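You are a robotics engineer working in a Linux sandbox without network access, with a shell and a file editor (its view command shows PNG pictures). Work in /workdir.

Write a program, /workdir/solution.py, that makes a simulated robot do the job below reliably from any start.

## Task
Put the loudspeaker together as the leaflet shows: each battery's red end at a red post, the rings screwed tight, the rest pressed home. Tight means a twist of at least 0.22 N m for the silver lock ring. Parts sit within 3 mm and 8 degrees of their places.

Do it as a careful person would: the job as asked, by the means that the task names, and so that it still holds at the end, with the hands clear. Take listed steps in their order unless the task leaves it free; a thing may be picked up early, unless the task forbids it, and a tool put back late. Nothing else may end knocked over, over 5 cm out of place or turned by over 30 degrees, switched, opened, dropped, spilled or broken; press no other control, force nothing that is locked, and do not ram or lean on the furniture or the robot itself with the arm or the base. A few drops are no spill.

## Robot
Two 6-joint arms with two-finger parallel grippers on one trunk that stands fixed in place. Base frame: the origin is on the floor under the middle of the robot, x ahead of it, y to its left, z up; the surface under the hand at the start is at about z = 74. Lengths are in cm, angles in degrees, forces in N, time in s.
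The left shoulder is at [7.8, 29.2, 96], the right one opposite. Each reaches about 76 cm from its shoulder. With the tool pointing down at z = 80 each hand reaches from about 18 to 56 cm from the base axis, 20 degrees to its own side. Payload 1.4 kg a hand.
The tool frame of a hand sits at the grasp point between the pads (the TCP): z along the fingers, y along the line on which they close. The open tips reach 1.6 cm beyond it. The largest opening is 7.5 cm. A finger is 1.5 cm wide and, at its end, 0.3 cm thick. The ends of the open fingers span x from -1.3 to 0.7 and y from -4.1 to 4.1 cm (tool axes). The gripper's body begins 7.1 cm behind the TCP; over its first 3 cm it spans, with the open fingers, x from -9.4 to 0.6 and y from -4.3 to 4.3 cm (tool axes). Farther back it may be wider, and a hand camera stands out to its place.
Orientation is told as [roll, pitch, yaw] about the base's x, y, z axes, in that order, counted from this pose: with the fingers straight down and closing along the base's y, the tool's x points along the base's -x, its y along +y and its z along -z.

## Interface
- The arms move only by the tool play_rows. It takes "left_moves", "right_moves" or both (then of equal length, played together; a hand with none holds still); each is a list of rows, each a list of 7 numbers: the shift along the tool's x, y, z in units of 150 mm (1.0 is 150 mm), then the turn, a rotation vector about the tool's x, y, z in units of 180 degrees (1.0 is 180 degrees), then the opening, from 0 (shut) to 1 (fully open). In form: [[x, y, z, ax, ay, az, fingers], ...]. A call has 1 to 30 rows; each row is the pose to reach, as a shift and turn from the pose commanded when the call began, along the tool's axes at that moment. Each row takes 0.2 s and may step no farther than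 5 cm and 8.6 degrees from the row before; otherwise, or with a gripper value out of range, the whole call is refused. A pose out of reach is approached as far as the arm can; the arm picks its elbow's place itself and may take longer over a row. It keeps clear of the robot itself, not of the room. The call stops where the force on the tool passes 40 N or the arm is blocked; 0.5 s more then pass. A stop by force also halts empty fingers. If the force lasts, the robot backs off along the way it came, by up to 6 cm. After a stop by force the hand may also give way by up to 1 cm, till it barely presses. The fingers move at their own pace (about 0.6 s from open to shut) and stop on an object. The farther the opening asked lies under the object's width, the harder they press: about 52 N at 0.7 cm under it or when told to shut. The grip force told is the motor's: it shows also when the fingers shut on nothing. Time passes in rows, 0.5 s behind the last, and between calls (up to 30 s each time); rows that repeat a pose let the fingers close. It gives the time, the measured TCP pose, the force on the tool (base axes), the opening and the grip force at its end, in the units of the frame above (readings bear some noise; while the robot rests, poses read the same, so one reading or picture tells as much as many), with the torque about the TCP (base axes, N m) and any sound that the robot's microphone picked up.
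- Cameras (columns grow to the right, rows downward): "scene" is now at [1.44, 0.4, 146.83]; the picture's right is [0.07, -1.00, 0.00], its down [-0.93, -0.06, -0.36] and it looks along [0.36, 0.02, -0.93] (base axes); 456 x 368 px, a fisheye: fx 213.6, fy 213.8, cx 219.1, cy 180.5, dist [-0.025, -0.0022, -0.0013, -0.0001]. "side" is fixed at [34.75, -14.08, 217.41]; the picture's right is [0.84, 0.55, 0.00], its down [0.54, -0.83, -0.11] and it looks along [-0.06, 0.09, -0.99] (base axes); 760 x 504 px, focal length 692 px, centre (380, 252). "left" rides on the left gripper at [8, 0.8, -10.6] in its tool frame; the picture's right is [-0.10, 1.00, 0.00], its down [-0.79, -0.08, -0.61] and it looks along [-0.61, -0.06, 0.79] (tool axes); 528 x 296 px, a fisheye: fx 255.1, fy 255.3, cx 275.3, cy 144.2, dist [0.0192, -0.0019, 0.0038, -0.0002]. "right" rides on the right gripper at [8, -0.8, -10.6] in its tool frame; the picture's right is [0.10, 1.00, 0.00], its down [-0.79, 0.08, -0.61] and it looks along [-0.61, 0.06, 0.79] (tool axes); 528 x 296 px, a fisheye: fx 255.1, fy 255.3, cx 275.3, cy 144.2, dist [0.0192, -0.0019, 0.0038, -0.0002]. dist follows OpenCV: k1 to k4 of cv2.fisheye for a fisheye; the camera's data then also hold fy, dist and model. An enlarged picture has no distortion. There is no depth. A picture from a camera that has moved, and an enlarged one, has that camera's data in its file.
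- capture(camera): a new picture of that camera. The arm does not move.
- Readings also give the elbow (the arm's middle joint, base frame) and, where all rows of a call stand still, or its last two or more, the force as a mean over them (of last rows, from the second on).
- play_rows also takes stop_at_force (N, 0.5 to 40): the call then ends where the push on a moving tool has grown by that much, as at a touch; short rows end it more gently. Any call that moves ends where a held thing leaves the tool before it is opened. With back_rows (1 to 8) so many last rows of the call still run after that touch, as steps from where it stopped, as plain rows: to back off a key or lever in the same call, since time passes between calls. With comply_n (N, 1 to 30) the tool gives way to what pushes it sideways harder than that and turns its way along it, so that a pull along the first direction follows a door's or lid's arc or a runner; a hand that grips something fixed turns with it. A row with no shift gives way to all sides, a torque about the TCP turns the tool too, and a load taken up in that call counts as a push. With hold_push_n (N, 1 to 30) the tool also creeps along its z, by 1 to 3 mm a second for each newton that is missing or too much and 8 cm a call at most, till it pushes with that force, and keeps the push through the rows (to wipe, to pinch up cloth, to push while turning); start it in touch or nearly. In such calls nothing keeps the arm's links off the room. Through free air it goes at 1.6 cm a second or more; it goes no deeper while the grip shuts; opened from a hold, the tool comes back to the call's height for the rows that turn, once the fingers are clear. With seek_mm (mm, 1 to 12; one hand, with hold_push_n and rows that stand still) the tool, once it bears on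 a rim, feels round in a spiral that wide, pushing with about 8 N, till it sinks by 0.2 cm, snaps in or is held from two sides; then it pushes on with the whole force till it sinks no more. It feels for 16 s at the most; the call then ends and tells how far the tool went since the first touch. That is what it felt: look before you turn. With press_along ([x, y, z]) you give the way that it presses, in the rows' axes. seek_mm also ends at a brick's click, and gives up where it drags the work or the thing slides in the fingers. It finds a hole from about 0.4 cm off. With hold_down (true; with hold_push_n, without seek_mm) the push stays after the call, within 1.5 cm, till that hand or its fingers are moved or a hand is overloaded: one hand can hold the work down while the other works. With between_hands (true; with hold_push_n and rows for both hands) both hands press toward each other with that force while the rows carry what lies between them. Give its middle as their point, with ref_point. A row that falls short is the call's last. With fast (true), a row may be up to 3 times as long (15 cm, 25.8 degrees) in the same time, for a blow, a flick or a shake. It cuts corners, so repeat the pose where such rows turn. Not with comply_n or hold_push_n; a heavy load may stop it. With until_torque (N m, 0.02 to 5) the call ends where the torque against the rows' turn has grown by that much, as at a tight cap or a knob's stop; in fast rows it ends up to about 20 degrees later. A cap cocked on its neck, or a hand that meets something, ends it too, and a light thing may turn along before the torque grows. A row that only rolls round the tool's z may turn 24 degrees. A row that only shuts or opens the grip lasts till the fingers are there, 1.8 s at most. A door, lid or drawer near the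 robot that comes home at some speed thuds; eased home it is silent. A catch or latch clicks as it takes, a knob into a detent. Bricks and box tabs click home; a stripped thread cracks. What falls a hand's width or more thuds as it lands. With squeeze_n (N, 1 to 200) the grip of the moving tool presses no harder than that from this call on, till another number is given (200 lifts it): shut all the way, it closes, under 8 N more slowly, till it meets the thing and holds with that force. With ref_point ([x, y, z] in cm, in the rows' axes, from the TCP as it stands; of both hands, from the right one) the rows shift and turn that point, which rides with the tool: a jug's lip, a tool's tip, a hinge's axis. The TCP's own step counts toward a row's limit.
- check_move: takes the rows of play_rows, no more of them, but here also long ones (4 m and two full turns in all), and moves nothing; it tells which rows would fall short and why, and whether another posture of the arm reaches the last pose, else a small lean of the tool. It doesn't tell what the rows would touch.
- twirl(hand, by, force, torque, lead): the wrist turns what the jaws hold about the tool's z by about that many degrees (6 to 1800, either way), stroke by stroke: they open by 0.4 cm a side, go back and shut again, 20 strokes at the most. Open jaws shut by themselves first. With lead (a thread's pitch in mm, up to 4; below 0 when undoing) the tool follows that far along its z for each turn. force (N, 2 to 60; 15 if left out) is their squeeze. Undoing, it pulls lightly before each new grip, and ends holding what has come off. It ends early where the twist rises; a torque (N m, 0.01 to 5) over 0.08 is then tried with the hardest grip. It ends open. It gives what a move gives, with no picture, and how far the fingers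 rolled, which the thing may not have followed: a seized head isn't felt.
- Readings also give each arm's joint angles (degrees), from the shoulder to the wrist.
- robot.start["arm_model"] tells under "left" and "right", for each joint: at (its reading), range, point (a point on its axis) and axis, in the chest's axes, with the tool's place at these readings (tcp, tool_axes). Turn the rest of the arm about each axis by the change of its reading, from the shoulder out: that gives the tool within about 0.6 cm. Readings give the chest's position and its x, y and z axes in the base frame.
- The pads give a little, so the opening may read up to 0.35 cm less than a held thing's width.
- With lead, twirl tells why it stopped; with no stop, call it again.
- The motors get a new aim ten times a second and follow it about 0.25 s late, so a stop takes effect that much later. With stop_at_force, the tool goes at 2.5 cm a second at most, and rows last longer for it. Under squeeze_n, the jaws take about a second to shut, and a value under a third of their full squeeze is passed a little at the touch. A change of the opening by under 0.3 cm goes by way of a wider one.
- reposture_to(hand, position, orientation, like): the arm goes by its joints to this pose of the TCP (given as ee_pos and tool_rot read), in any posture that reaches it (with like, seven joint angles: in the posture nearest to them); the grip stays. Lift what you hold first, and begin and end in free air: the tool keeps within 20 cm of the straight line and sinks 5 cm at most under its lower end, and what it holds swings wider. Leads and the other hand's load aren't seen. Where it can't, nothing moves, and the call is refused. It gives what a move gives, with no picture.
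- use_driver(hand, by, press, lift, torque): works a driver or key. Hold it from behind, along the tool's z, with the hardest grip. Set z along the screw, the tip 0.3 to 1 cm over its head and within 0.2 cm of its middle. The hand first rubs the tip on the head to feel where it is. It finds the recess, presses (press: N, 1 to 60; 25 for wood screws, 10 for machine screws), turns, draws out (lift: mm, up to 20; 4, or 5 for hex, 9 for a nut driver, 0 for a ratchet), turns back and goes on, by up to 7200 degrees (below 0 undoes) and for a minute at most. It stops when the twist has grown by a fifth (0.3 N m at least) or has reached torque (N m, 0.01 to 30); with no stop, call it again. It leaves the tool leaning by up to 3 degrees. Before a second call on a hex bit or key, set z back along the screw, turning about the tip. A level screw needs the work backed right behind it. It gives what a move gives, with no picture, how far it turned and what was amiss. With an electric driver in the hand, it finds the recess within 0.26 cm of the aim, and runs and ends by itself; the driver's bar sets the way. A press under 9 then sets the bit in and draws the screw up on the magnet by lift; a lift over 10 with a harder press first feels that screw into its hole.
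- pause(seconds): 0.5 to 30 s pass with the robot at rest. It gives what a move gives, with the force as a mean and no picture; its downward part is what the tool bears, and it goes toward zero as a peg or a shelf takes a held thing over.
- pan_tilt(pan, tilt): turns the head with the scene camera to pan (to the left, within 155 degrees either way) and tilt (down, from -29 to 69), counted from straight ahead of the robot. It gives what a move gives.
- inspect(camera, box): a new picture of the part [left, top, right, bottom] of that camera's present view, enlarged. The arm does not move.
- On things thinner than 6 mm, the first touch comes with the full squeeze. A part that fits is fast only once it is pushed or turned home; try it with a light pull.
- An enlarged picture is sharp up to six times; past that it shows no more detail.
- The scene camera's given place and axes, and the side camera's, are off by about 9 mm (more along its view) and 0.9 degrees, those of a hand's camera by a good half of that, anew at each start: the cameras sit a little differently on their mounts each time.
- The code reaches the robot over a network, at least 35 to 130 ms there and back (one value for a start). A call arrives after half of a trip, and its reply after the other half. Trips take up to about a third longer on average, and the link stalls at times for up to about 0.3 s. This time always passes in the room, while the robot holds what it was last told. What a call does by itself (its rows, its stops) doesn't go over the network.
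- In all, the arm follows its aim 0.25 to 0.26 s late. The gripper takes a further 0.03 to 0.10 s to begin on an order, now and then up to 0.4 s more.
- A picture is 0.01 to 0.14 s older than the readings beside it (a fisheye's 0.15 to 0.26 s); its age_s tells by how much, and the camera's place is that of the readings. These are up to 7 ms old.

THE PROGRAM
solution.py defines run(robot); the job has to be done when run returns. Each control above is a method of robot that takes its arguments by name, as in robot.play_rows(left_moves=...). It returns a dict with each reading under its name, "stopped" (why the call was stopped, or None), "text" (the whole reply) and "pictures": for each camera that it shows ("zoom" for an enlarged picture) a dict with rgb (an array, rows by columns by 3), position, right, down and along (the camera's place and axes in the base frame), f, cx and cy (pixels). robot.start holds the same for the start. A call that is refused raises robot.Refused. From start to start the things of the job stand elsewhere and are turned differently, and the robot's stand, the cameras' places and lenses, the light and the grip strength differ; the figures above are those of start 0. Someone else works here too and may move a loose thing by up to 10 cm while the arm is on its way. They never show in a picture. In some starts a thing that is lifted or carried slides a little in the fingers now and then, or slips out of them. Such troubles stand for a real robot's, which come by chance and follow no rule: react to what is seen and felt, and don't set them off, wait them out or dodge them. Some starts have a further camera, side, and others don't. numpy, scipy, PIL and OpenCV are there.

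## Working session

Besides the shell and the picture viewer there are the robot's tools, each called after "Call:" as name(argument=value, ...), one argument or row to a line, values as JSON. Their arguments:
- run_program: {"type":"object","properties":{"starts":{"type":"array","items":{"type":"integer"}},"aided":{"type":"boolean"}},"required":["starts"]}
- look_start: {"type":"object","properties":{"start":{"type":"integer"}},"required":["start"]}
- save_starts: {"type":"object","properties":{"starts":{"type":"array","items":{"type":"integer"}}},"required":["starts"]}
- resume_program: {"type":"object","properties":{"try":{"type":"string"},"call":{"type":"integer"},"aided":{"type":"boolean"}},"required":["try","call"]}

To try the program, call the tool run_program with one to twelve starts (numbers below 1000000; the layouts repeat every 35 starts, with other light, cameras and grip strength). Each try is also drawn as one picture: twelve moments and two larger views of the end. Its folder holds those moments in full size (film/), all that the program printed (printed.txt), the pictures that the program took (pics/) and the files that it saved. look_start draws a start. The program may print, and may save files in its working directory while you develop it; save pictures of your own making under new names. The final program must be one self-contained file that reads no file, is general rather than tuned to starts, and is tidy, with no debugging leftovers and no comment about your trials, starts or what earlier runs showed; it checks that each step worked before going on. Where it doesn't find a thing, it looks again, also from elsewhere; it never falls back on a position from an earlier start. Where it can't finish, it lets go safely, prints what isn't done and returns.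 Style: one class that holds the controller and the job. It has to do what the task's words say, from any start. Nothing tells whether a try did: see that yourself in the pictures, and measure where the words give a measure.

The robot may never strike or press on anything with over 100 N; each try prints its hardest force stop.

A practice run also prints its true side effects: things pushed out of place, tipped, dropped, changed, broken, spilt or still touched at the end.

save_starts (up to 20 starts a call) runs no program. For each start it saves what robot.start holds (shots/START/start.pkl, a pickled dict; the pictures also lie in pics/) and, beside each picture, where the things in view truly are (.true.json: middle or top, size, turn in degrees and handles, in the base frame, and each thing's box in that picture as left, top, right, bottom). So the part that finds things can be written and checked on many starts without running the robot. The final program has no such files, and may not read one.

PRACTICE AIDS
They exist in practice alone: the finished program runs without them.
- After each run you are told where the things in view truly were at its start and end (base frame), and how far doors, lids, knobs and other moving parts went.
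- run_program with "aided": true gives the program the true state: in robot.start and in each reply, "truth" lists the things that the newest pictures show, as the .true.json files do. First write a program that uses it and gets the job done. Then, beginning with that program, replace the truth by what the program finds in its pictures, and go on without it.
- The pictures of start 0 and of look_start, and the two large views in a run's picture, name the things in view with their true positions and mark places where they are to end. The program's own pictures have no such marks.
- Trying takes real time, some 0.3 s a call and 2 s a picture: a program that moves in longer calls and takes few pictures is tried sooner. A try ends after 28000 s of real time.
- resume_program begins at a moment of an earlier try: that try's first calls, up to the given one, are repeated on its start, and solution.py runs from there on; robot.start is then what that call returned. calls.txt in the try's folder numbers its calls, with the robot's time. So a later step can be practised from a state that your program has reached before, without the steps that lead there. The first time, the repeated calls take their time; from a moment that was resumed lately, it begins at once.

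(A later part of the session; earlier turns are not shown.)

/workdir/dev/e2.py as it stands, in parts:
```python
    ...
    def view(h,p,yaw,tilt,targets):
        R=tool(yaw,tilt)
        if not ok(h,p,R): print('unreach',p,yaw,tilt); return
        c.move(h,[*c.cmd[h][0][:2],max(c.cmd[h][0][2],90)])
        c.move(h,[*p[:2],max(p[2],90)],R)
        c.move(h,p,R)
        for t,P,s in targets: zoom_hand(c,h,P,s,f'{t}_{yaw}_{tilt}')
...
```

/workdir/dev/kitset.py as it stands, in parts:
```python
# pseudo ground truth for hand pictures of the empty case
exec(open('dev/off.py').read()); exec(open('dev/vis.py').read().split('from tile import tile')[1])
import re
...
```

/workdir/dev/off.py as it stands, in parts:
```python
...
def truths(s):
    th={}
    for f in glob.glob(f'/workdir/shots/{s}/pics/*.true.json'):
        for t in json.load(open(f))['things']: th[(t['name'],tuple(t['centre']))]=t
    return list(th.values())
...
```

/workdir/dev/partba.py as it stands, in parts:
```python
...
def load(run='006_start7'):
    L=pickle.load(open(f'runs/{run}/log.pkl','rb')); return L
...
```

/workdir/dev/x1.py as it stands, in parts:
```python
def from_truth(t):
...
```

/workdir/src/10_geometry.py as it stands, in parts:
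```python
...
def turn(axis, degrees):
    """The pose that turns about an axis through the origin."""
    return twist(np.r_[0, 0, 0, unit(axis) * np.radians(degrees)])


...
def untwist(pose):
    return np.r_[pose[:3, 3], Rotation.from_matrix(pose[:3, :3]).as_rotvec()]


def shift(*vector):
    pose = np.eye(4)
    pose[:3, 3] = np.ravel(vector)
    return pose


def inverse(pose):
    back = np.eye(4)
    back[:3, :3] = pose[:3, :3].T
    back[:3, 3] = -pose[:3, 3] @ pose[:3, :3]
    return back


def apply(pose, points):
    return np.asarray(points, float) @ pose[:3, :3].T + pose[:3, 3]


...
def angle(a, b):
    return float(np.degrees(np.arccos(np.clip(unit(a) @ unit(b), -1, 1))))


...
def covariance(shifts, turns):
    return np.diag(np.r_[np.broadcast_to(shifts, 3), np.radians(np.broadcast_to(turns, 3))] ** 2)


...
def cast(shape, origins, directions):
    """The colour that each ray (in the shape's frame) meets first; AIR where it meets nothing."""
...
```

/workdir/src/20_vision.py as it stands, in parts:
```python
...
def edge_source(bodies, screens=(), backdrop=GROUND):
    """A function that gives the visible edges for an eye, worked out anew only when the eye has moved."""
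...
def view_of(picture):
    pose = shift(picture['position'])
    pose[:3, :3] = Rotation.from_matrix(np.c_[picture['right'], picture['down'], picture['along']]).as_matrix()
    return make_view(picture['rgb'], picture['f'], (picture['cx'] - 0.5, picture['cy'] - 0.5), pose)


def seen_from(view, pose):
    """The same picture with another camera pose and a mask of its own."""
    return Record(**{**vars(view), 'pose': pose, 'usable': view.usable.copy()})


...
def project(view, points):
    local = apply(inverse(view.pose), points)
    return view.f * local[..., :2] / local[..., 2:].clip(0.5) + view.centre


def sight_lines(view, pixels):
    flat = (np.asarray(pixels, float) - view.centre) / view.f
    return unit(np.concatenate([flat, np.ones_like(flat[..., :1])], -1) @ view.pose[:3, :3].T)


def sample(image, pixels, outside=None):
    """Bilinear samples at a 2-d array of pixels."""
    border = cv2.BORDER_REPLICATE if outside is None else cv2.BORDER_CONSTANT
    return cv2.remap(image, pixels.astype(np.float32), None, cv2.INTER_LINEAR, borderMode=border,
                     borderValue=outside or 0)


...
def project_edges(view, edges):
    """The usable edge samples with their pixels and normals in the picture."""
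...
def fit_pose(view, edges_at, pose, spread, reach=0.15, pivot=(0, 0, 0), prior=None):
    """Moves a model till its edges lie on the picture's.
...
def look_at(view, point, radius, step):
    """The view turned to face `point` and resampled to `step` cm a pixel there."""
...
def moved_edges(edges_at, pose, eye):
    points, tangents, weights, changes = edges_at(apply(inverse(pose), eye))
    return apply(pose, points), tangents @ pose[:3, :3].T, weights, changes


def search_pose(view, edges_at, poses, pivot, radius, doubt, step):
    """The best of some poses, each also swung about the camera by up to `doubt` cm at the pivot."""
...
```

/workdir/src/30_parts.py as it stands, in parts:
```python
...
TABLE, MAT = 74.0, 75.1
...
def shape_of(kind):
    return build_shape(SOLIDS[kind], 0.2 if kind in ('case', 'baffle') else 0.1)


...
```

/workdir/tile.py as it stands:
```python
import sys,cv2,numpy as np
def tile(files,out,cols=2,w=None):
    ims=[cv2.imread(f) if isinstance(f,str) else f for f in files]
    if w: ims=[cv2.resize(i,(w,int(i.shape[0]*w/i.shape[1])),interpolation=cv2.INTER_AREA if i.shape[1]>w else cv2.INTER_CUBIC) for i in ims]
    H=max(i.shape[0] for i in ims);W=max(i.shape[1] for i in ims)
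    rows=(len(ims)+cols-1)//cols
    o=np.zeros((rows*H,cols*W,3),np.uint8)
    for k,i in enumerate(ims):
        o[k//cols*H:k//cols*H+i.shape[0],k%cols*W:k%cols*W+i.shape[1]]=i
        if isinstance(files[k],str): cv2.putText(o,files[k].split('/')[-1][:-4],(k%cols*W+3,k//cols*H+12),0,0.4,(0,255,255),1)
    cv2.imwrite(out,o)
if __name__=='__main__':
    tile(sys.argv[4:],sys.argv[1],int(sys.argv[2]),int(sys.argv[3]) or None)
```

```bash
cd /workdir && cat > dev/t.py <<'E'
import pickle,cv2,numpy as np,sys
for s in (19,4):
    lens,shots,truth=pickle.load(open(f'runs/015_start{s}/survey.pkl','rb'))
    ims=[x['rgb'][...,::-1] for x in shots]
    print([i.shape for i in ims],[round(x['f']) for x in shots], lens['position'])
    H=456
    ims=[cv2.resize(i,(456,456)) for i in ims]
    cv2.imwrite(f'/tmp/s{s}.png',np.vstack([np.hstack(ims[3:][::-1]),np.hstack(ims[:3][::-1])]))
    for t in truth: print(t['name'],t['centre'],t['tilt'],t['yaw'])
E
python3 dev/t.py
```

```text
[(456, 456, 3), (456, 456, 3), (456, 456, 3), (456, 456, 3), (456, 456, 3), (456, 456, 3)] [751, 837, 746, 941, 1015, 938] [  2.71  -0.   147.86]
blue circuit board [39.4, 5.2, 77.9] 0 -90.0
woofer [47.1, 23.8, 76.4] 0 117.0
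woofer [62.9, -18.5, 76.4] 0 141.0
purple battery [37.7, 23.9, 76.0] 0 -51.0
purple battery [39.4, -3.3, 76.0] 0 -90.0
teal baffle [47.7, 5.2, 76.1] 0 -90.0
silver lock ring [50.8, 34.7, 76.0] 0 -130.0
round grille [41.6, 34.0, 75.6] 0 149.0
copper tweeter [65.7, 31.5, 75.0] 70 83.0
orange bumper [34.0, 36.9, 74.8] 90 -81.0
silver lock ring [46.8, -21.2, 76.0] 0 -34.0
round grille [47.5, -33.0, 74.5] 0 138.0
copper tweeter [36.8, 11.6, 76.0] 0 -2.0
orange bumper [35.9, -19.8, 76.7] 0 -13.0
white bass tube [65.9, 19.7, 75.1] 0 -5.0
yellow knob [53.8, -29.7, 74.7] 0 5.0
[(456, 456, 3), (456, 456, 3), (456, 456, 3), (456, 456, 3), (456, 456, 3), (456, 456, 3)] [751, 837, 746, 941, 1015, 938] [  2.72   0.   147.86]
blue circuit board [39.4, 0.2, 77.9] 0 -90.0
woofer [45.6, 17.7, 76.4] 0 134.0
woofer [66.8, -24.8, 75.3] 0 97.0
purple battery [31.2, 17.0, 74.9] 0 90.0
purple battery [39.4, -8.3, 76.0] 0 -90.0
teal baffle [47.7, 0.2, 76.1] 0 -90.0
silver lock ring [50.7, 26.2, 76.0] 0 -90.0
round grille [31.4, 31.6, 74.5] 0 -103.0
copper tweeter [43.4, 34.0, 74.9] 0 -44.0
orange bumper [59.2, 24.9, 76.7] 0 -150.0
silver lock ring [50.7, -25.8, 76.0] 0 -90.0
round grille [36.7, -30.0, 75.2] 19 168.0
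copper tweeter [56.6, -24.9, 76.0] 0 179.0
orange bumper [66.4, -13.1, 76.3] 15 -117.0
white bass tube [37.3, 7.7, 76.2] 0 51.0
yellow knob [31.4, -8.8, 74.7] 0 -30.0
```

View /tmp/s19.png

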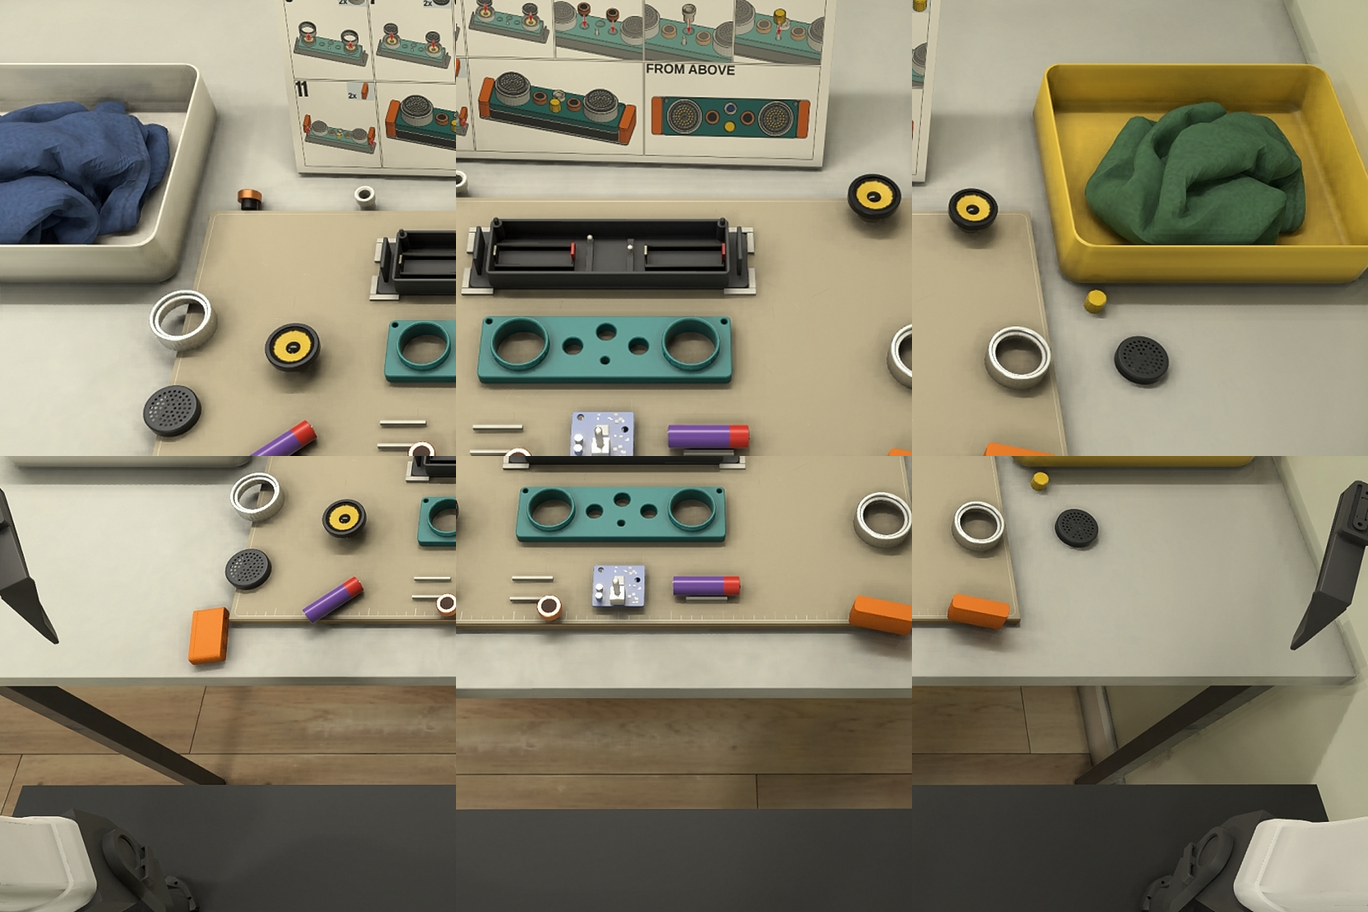

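```bash
cd /workdir && cat >> dev/off.py <<'E'
def draw(view,items,s=1.5,gamma=.7,text=''):
    im=cv2.resize((255*(view.image[...,::-1].clip(0,255)/255)**gamma).astype(np.uint8),None,fx=s,fy=s,interpolation=cv2.INTER_CUBIC)
    for k,(edges_at,pose) in enumerate(items):
        e=moved_edges(edges_at,pose,view.pose[:3,3]); keep,px,n,w=project_edges(view,e)
        for u in (px+.5)*s-.5: cv2.circle(im,(int(u[0]*16),int(u[1]*16)),8,[(0,0,255),(0,255,0),(255,0,255),(0,255,255)][k%4],-1,cv2.LINE_AA,4)
    cv2.putText(im,text,(3,14),0,.5,(0,255,255))
    return im
E
cat > dev/t.py <<'E'
exec(open('dev/off.py').read())
out={}
for s in (7,5,10,4,13):
    lens,shots,truth=pickle.load(open(f'runs/015_start{s}/survey.pkl','rb'))
    b=[t['centre'] for t in truth if 'board' in t['name']][0]; K=shift(b[0]+17.8,b[1],MAT)
    V=[view_of(p) for p in shots]; v=min(V,key=lambda v:angle(v.pose[:3,2],K[:3,3]-[6,0,0]-v.pose[:3,3]))
    ea=edge_source([(shape_of('case'),np.eye(4)),(shape_of('baffle'),shift(-9.5,0,0))])
    g=search_pose(v,ea,[shift(0,0,d)@turn(Z,0)@K for d in(-1,0,1)],(0,0,0),14,3,.15)[0]
    f=fit_pose(v,ea,g,covariance(1.5,1.0),.4,prior=K); print(s,K[:3,3],f.support,untwist(inverse(K)@f.pose))
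    out[s]=[seen_from(w,inverse(f.pose)@w.pose) for w in V]
pickle.dump(out,open('/tmp/bench.pkl','wb'))
def top(V,z,step=.1,x0=30,x1=-32,y0=62):
    xs=np.arange(x0,x1,-step); ys=np.arange(y0,-y0,-step); P=np.stack([*np.meshgrid(xs,ys,indexing='ij'),np.full((len(xs),len(ys)),z)],-1)
    im=np.zeros(P.shape); best=np.full(P.shape[:2],1e9)
    for v in V:
        px=project(v,P); d=np.abs(px-v.centre).max(-1); m=(d<best)&(d<227); im[m]=sample(v.image,px)[m]; best=np.where(m,d,best)
    im=im[...,::-1].astype(np.uint8).copy()
    for x in range(-30,31,10): cv2.putText(im,str(x),(0,int((x0-x)/step)),0,.4,(0,0,255)); im[min(int((x0-x)/step),len(im)-1),::6]=(0,0,255)
    for y in range(-60,61,10): cv2.putText(im,str(y),(int((y0-y)/step),10),0,.4,(0,0,255)); im[::6,int((y0-y)/step)]=(0,0,255)
    return im
cv2.imwrite('v.png',np.vstack([top(out[7],0),top(out[13],0)]))
E
python3 dev/t.py
```

```text
7 [42.2  0.2 75.1] 0.1951687793697929 [-1.57 -2.47 -0.02 -0.   -0.   -0.01]
5 [47.2 -4.8 75.1] 0.8268463067209986 [-0.59 -0.04  2.49 -0.   -0.    0.01]
10 [52.2  0.2 75.1] 0.05362071503030284 [-1.69 -2.36 -0.54  0.   -0.   -0.01]
4 [57.2  0.2 75.1] 0.06898476505347843 [-0.81 -1.08 -0.36  0.   -0.   -0.  ]
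13 [62.2 10.2 75.1] 0.0 [ 2.03  2.89  3.22  0.03 -0.03  0.02]
```

View /workdir/v.png

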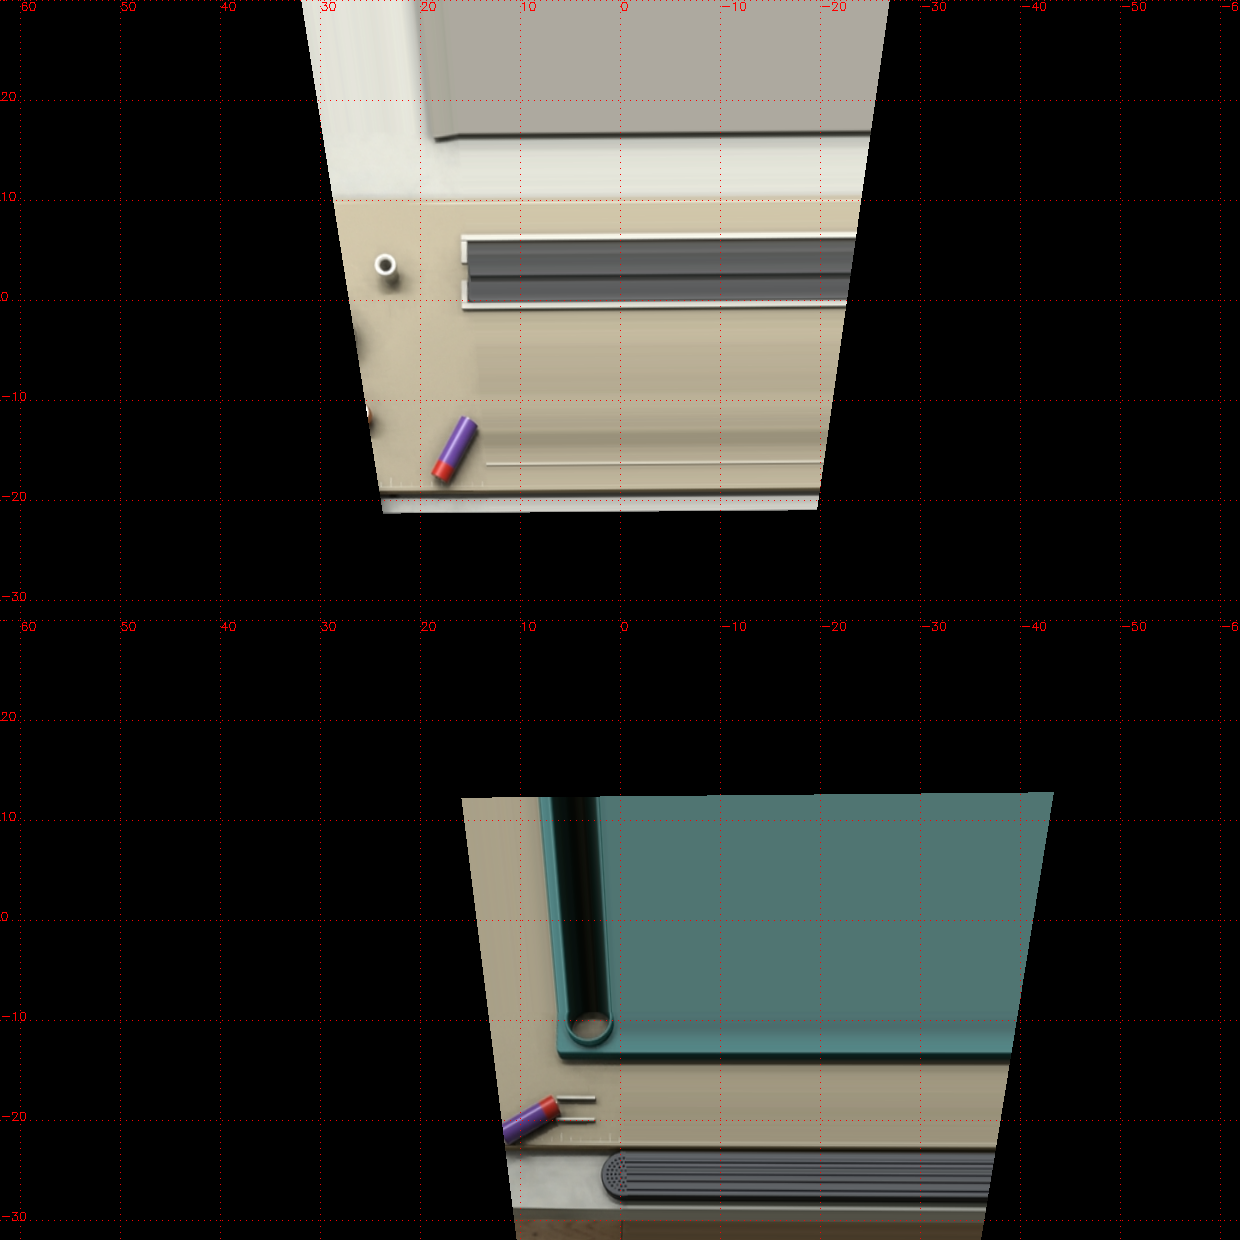

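```bash
cd /workdir && sed -i 's/v=min(V,key=lambda v:angle(.*$/v=min(V,key=lambda v:np.abs(project(v,K[:3,3]-[4,0,0])-228).max()); print([v.centre for v in V][:2])/; s/np.abs(px-v.centre)/np.abs(px-228)/' dev/t.py && python3 dev/t.py
```

```text
[array([-110.8,   94.2]), array([230. ,  88.3])]
7 [42.2  0.2 75.1] 0.7967912050083937 [ 0.84  0.38  0.55  0.01 -0.01 -0.  ]
[array([-110.5,   90. ]), array([230. ,  86.2])]
5 [47.2 -4.8 75.1] 0.8268463067209986 [-0.59 -0.04  2.49 -0.   -0.    0.01]
[array([-110.5,   90. ]), array([230. ,  86.2])]
10 [52.2  0.2 75.1] 0.8595746475054947 [-1.65  0.1  -0.43  0.01  0.02  0.  ]
[array([-110.5,   90. ]), array([230. ,  86.2])]
4 [57.2  0.2 75.1] 0.8175967896973667 [ 0.1  -0.23 -0.71  0.    0.02 -0.  ]
[array([-110.5,   90. ]), array([230. ,  88.3])]
13 [62.2 10.2 75.1] 0.8013040569987736 [ 2.08 -1.07  0.59  0.   -0.01 -0.  ]
```

View /workdir/v.png

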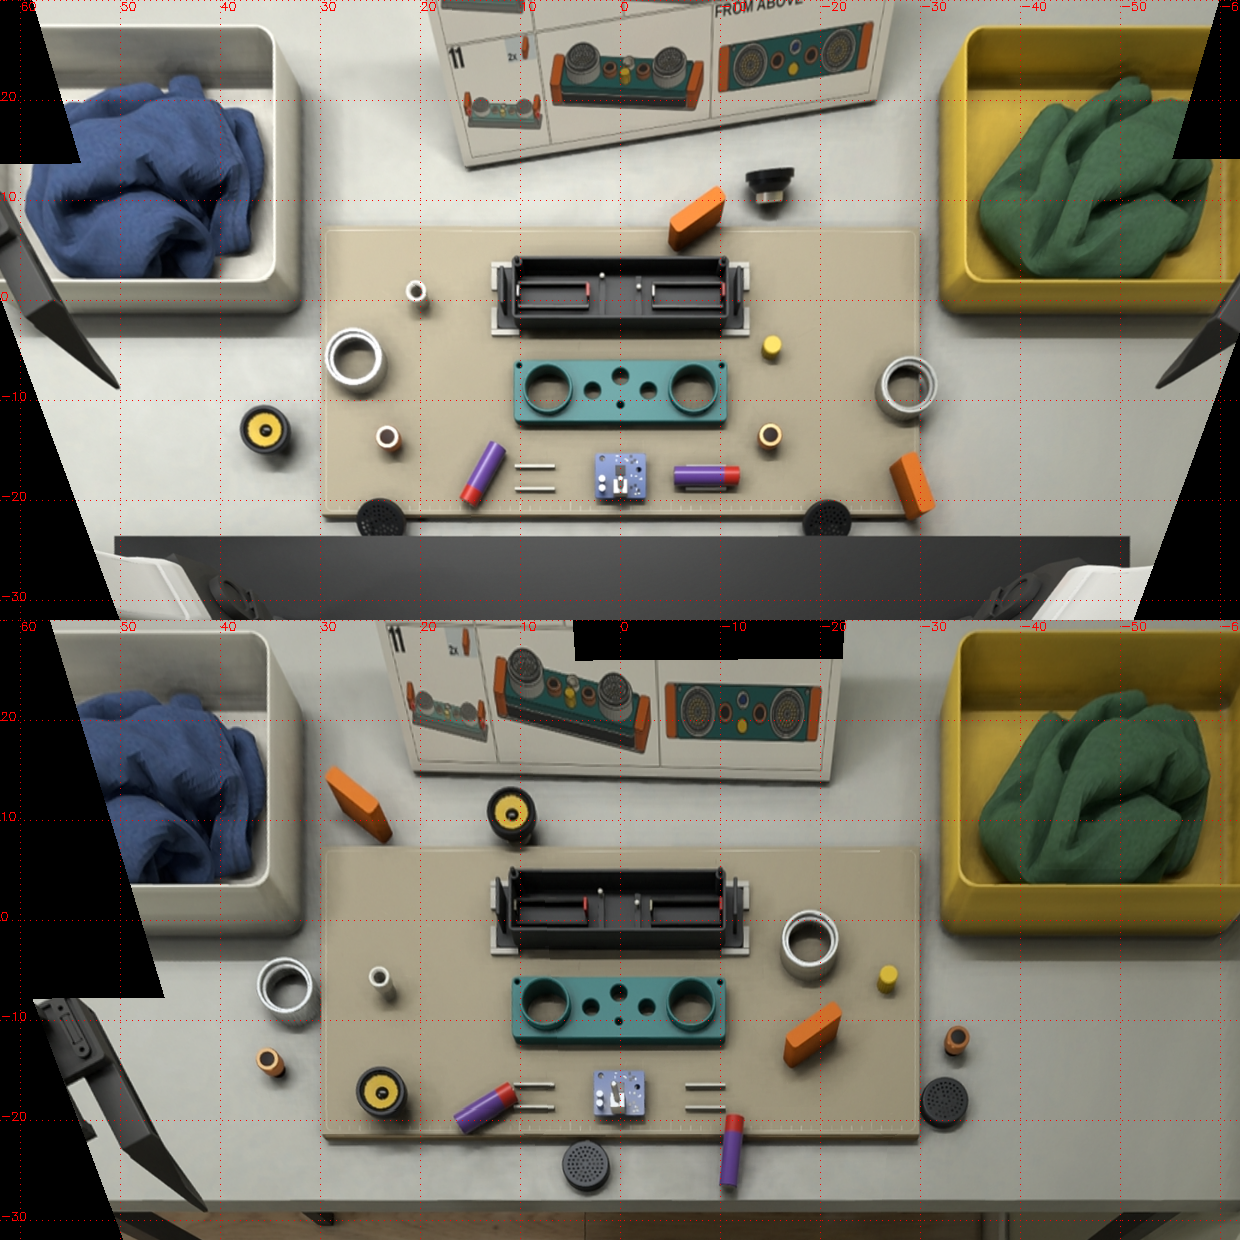

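```bash
cd /workdir && sed -i 's/for s in (7,5,10,4,13)/for s in (7,5,10,4,13,11,19,15,18,6)/; s/; print(\[v.centre for v in V\]\[:2\])//; s/; print(s,K.*//' dev/t.py && sed -i '$d' dev/t.py && cat >> dev/t.py <<'E'
ims=[top(out[s],-1.1,.15,26,4,36) for s in out]
cv2.imwrite('v.png',np.vstack([np.hstack(ims[k:k+2]) for k in range(0,10,2)]))
P=[]
for s in range(20):
    T=truths(s); b=[t['centre'] for t in T if 'board' in t['name']][0]; K=np.array([b[0]+17.8,b[1],MAT])
    print(s,K[:2],[(t['name'].split()[-1],t['tilt'],*np.round(np.array(t['centre'])-K)[:2].astype(int).tolist()) for t in T if t['tilt']>3 and 'batt' not in t['name']],len(T))
    P+=[np.array(t['centre'])-K for t in T]
P=np.array(P); print(P.min(0),P.max(0)); print(np.sort(P[:,0])[-12:],np.sort(P[:,0])[:8],np.sort(np.abs(P[:,1]))[-8:])
E
python3 dev/t.py
```

```text
Traceback (most recent call last):
  File "/workdir/dev/t.py", line 21, in <module>
    ims=[top(out[s],-1.1,.15,26,4,36) for s in out]
         ~~~^^^^^^^^^^^^^^^^^^^^^^^^^
  File "/workdir/dev/t.py", line 19, in top
    for y in range(-60,61,10): cv2.putText(im,str(y),(int((y0-y)/step),10),0,.4,(0,0,255)); im[::6,int((y0-y)/step)]=(0,0,255)
                                                                                            ~~^^^^^^^^^^^^^^^^^^^^^^
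IndexError: index 640 is out of bounds for axis 1 with size 480
```

View /workdir/v.png

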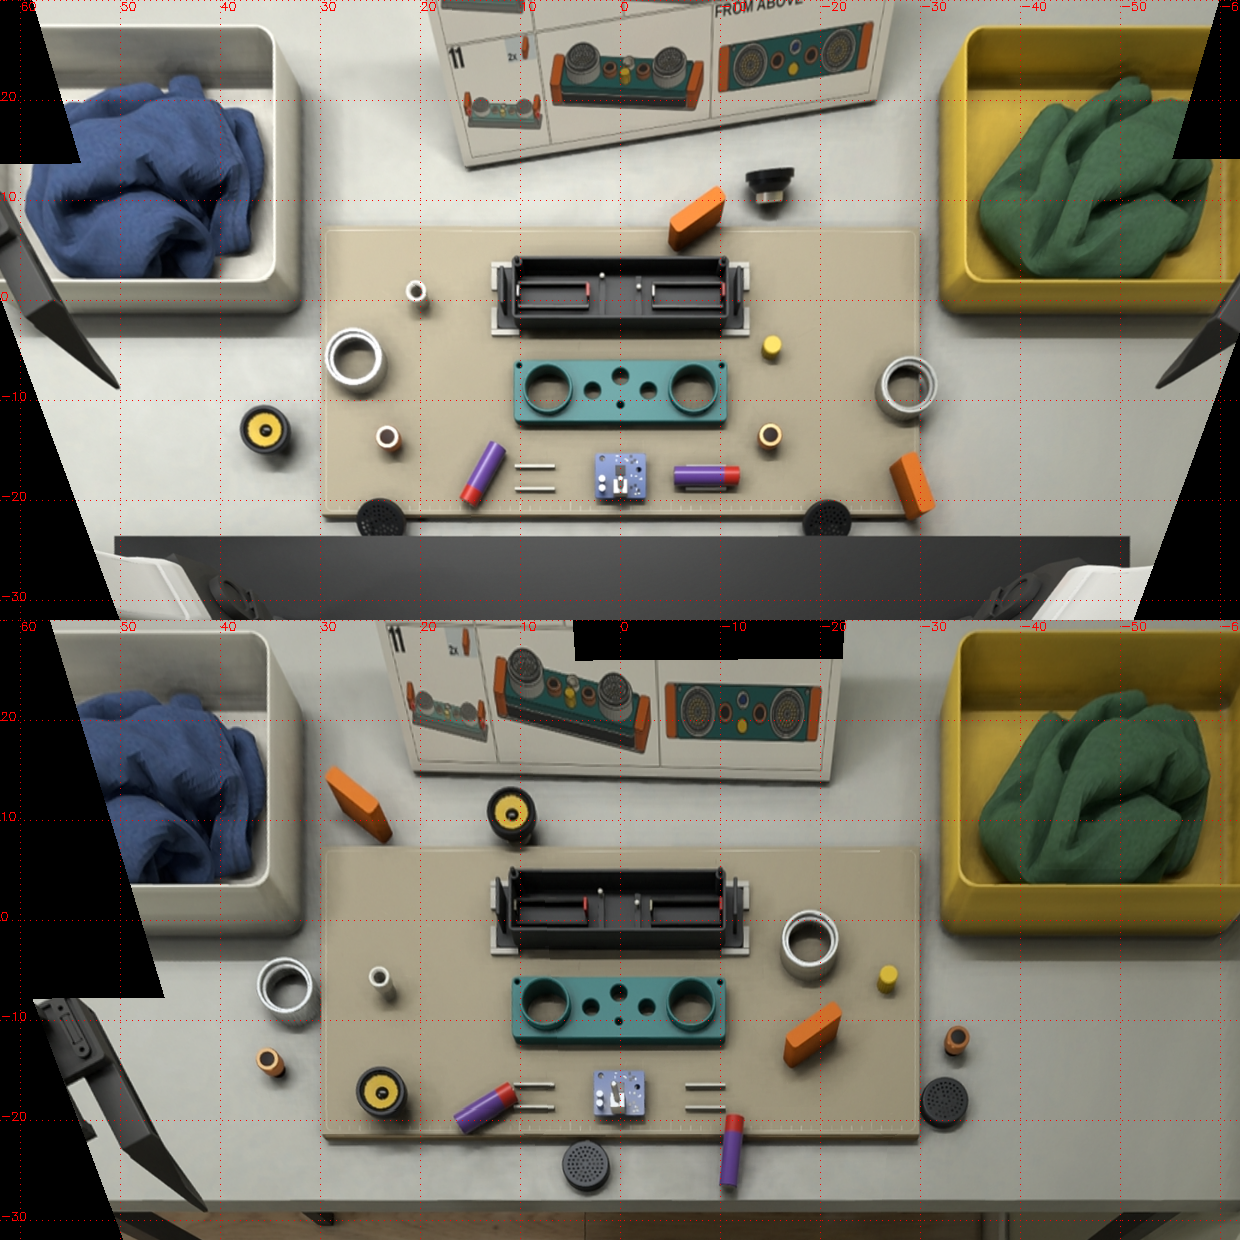

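```bash
cd /workdir && sed -i 's/for y in range(-60,61,10)/for y in range(-30,31,10)/; s/for x in range(-30,31,10)/for x in range(10,26,5)/' dev/t.py && python3 dev/t.py
```

```text
0 [47.2  5.2] [('tweeter', 67, -23, -30)] 16
1 [57.2  0.2] [('tweeter', 180, -25, 28), ('grille', 27, -22, -16), ('tube', 81, 12, -3)] 16
2 [57.2  5.2] [('woofer', 59, -25, -28), ('grille', 14, -22, 32)] 16
3 [62.2  0.2] [('ring', 23, -11, 30), ('grille', 25, -21, 28), ('bumper', 99, -24, 19), ('ring', 18, 8, -25), ('grille', 19, -22, -28)] 16
4 [57.2  0.2] [('grille', 19, -20, -30), ('bumper', 15, 9, -13)] 16
5 [47.2 -4.8] [('woofer', 59, 11, 5), ('bumper', 90, 10, -17)] 16
6 [47.2  0.2] [('woofer', 59, -25, 18), ('tweeter', 70, -23, -29)] 16
7 [42.2  0.2] [('woofer', 58, 11, -15), ('grille', 22, -22, 24), ('grille', 21, -22, -21)] 16
8 [57.2  5.2] [('tweeter', 70, -23, 6), ('ring', 12, -11, -33), ('bumper', 14, -23, -25)] 16
9 [52.2  5.2] [('bumper', 19, 9, -20)] 16
10 [52.2  0.2] [('grille', 18, -21, 29)] 16
11 [57.2  0.2] [('grille', 23, 8, 6)] 16
12 [47.2  5.2] [('grille', 24, -22, 27), ('grille', 22, -22, -24), ('tube', 81, 10, 15)] 16
13 [62.2 10.2] [] 16
14 [57.2 -4.8] [('bumper', 90, 11, -20)] 16
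15 [47.2 -4.8] [('grille', 14, -22, 32), ('ring', 14, -7, -32)] 16
16 [47.2 -4.8] [('bumper', 90, 10, 3), ('grille', 17, -23, -12), ('bumper', 90, -15, -33), ('knob', 90, -20, -32)] 16
17 [47.2 -9.8] [('tube', 81, 10, 22)] 16
18 [57.2 -4.8] [] 16
19 [57.2  5.2] [('tweeter', 70, 8, 26), ('bumper', 90, -23, 32)] 16
[-26.3 -38.2  -0.6] [12.4 34.9  2.8]
[10.1 10.2 10.2 10.2 10.2 10.5 10.8 10.8 10.9 10.9 11.1 12.4] [-26.3 -26.1 -26.  -25.9 -25.8 -25.8 -25.4 -25.3] [34.9 34.9 35.  35.8 35.9 35.9 36.  38.2]
```

View /workdir/v.png

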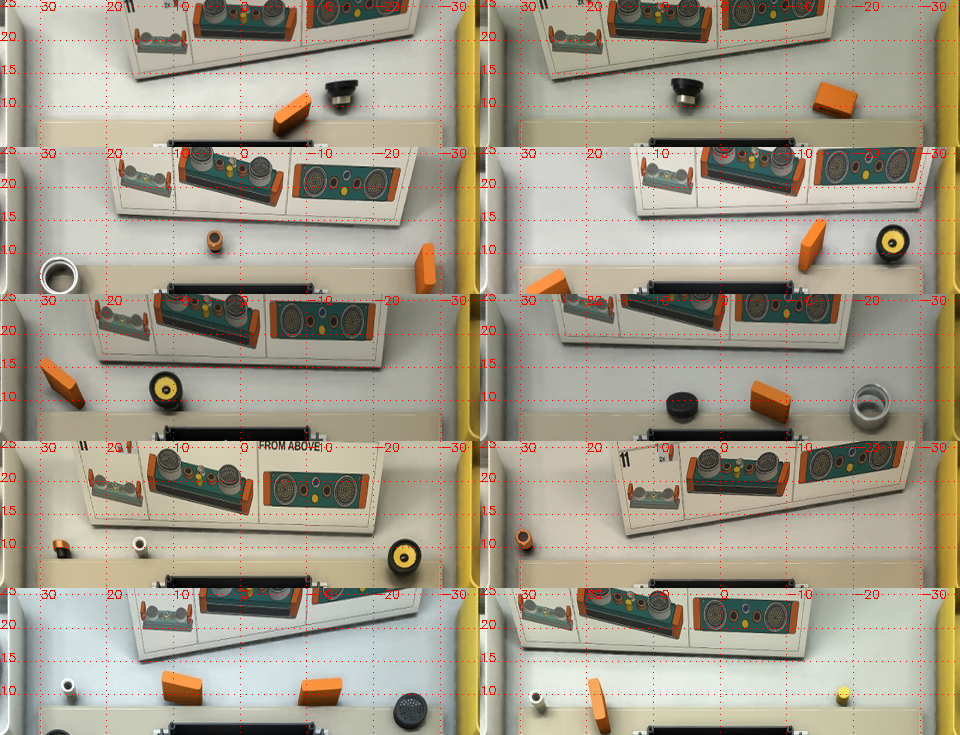

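```bash
cd /workdir && cat > dev/t.py <<'E'
exec(open('dev/off.py').read())
B=pickle.load(open('/tmp/bench.pkl','rb')); D={}
for s,V in B.items():
    lens,shots,truth=pickle.load(open(f'runs/015_start{s}/survey.pkl','rb'))
    b=[t['centre'] for t in truth if 'board' in t['name']][0]; K=shift(b[0]+17.8,b[1],MAT)
    def best(p): return min(V,key=lambda v:np.abs(project(v,p)-228).max())
    def col(P): return np.array([sample(best(p).image,project(best(p),p)[None,None])[0,0] for p in P])
    mat=np.median(col([(x,y,0) for x in range(-19,6,3) for y in range(-27,28,3)]),0); tab=np.median(col([(x,y,-1.1) for x in range(-20,-3,3) for y in (-40,-36,36,40)]),0)
    print(s,mat,tab,tab/mat); gain=np.array([175,165,140])/mat
    D.setdefault('mat',[]).append(col([(x,y,0) for x in range(-19,6,2) for y in range(-27,28,2)])*gain); D.setdefault('tab',[]).append(col([(x,y,-1.1) for x in range(-20,-3,2) for y in (-40,-36,36,40)])*gain)
    for t in truth:
        th=from_truth(t)
        if th.guesses: continue
        P=inverse(K)@th.pose; sh=shape_of(th.kind); v=best(P[:3,3]); f=fit_pose(v,edge_source([(sh,np.eye(4))]),P,covariance(.3,2),.3,sh.middle)
        c=apply(f.pose,sh.middle); p=look_at(v,c,sh.radius,.1); g=np.stack(np.meshgrid(*[np.arange(len(p.image))]*2),-1).reshape(-1,2); I=inverse(f.pose)
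        cl=cast(sh,apply(I,p.pose[:3,3]),sight_lines(p,g)@I[:3,:3].T)
        for k in set(cl)-{0}: D.setdefault((th.kind,int(k)),[]).append(p.image.reshape(-1,3)[cl==k]*gain)
        D.setdefault(('sup',th.kind),[]).append([f.support,*(c-apply(P,sh.middle))])
W=np.median(np.vstack(D['tab']),0); print(W)
for k,v in D.items():
    v=np.vstack(v)
    if k[0]=='sup': print(k,np.percentile(v[:,0],[0,25,50]),v[:,1:].std(0)); continue
    h=cv2.cvtColor((v/W)[None].astype(np.float32),cv2.COLOR_RGB2HSV)[0]; q=[10,25,50,75,90]
    print(k,np.median(v,0).round(),'H',np.percentile((h[:,0]+40)%360-40,q).round(),'S',np.percentile(h[:,1],q),'V',np.percentile(h[:,2],q))
E
python3 dev/t.py
```

```text
7 [177.85 168.56 145.31] [193.21 190.9  176.95] [1.09 1.13 1.22]
5 [149.15 143.25 114.73] [167.1  169.75 152.1 ] [1.12 1.19 1.33]
10 [167.   157.45 135.88] [200.1  200.35 191.68] [1.2  1.27 1.41]
4 [172.22 164.45 144.69] [203.22 204.22 199.04] [1.18 1.24 1.38]
13 [149.2  141.4  119.24] [157.16 157.89 146.33] [1.05 1.12 1.23]
11 [137.75 132.5  113.69] [154.41 156.43 149.  ] [1.12 1.18 1.31]
19 [172.92 159.77 130.87] [199.65 195.9  174.95] [1.15 1.23 1.34]
15 [165.44 149.62 123.56] [172.8  167.55 151.54] [1.04 1.12 1.23]
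18 [176.47 178.   160.93] [202.74 217.24 218.04] [1.15 1.22 1.35]
6 [185.56 182.27 154.88] [210.31 211.27 199.33] [1.13 1.16 1.29]
[197.44 195.44 182.56]
mat [176. 166. 142.] H [ 37.  39.  41.  45. 219.] S [0.1  0.13 0.14 0.15 0.32] V [0.31 0.63 0.9  0.97 1.01]
tab [197. 195. 183.] H [119. 175. 209. 221. 233.] S [0.01 0.01 0.02 0.03 0.04] V [0.87 0.93 1.01 1.14 1.17]
('board', 1) [157. 160. 171.] H [224. 226. 229. 232. 236.] S [0.05 0.07 0.09 0.15 0.22] V [0.6  0.77 0.94 1.11 1.24]
('board', 4) [165. 177. 210.] H [225. 226. 227. 228. 230.] S [0.17 0.21 0.25 0.3  0.34] V [0.84 1.02 1.15 1.21 1.27]
('board', 9) [188. 188. 190.] H [ 27. 223. 229. 238. 250.] S [0.02 0.04 0.07 0.12 0.18] V [0.54 0.67 1.04 1.34 1.48]
('sup', 'board') [0.7  0.74 0.75] [0.03 0.03 0.06]
('woofer', 8) [213. 180.  74.] H [44. 45. 46. 47. 47.] S [0.5  0.56 0.61 0.66 0.69] V [0.33 0.91 1.08 1.16 1.21]
('woofer', 1) [43. 42. 36.] H [ 40.  45. 136. 225. 233.] S [0.03 0.06 0.1  0.21 0.55] V [0.14 0.17 0.23 0.37 0.5 ]
('sup', 'woofer') [0.74 0.82 0.87] [0.03 0.04 0.05]
('battery', 9) [121.  92.  97.] H [  6.  10.  32. 266. 273.] S [0.1  0.2  0.34 0.45 0.52] V [0.49 0.58 0.65 0.77 0.88]
('battery', 5) [108.  76. 150.] H [259. 261. 262. 263. 267.] S [0.34 0.42 0.51 0.54 0.56] V [0.39 0.6  0.82 0.93 1.07]
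('battery', 6) [185.  57.  48.] H [-4.  1.  3.  4.  7.] S [0.52 0.6  0.7  0.76 0.79] V [0.46 0.71 0.94 1.06 1.16]
('sup', 'battery') [0.82 0.84 0.85] [0.03 0.04 0.02]
('baffle', 3) [ 93. 144. 142.] H [177. 184. 188. 189. 190.] S [0.34 0.38 0.42 0.46 0.57] V [0.22 0.41 0.78 0.86 0.88]
('sup', 'baffle') [0.79 0.83 0.85] [0.01 0.01 0.04]
('ring', 9) [138. 138. 129.] H [ 40.  43. 185. 225. 240.] S [0.02 0.03 0.06 0.13 0.17] V [0.4  0.52 0.72 1.13 1.33]
('sup', 'ring') [0.82 0.86 0.88] [0.03 0.05 0.05]
('tweeter', 1) [76. 63. 55.] H [-10.   6.  20.  27. 224.] S [0.05 0.11 0.21 0.35 0.52] V [0.25 0.32 0.38 0.45 0.62]
('tweeter', 7) [175. 128.  89.] H [22. 24. 25. 33. 57.] S [0.05 0.15 0.43 0.57 0.64] V [0.55 0.67 0.88 1.19 1.33]
('sup', 'tweeter') [0.62 0.71 0.88] [0.03 0.03 0.04]
('bumper', 7) [159.  86.  33.] H [24. 24. 25. 26. 26.] S [0.66 0.73 0.79 0.85 0.88] V [0.44 0.57 0.81 1.22 1.29]
('sup', 'bumper') [0.81 0.98 0.98] [0.05 0.06 0.05]
('tube', 2) [141. 136. 121.] H [ 25.  39.  46. 208. 255.] S [0.01 0.03 0.05 0.13 0.17] V [0.35 0.46 0.71 1.16 1.31]
('sup', 'tube') [0.71 0.75 0.77] [0.03 0.02 0.03]
('knob', 8) [213. 182.  60.] H [45. 46. 48. 48. 50.] S [0.51 0.57 0.67 0.74 0.79] V [0.46 0.62 1.08 1.24 1.27]
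('sup', 'knob') [0.89 0.9  0.91] [0.02 0.02 0.03]
('grille', 1) [64. 66. 66.] H [108. 212. 221. 225. 228.] S [0.05 0.08 0.11 0.13 0.14] V [0.19 0.29 0.36 0.51 0.62]
('sup', 'grille') [0.74 0.88 0.91] [0.02 0.03 0.04]
('woofer', 9) [38. 35. 27.] H [36. 39. 42. 46. 49.] S [0.1  0.17 0.22 0.27 0.3 ] V [0.13 0.16 0.19 0.23 0.29]
```

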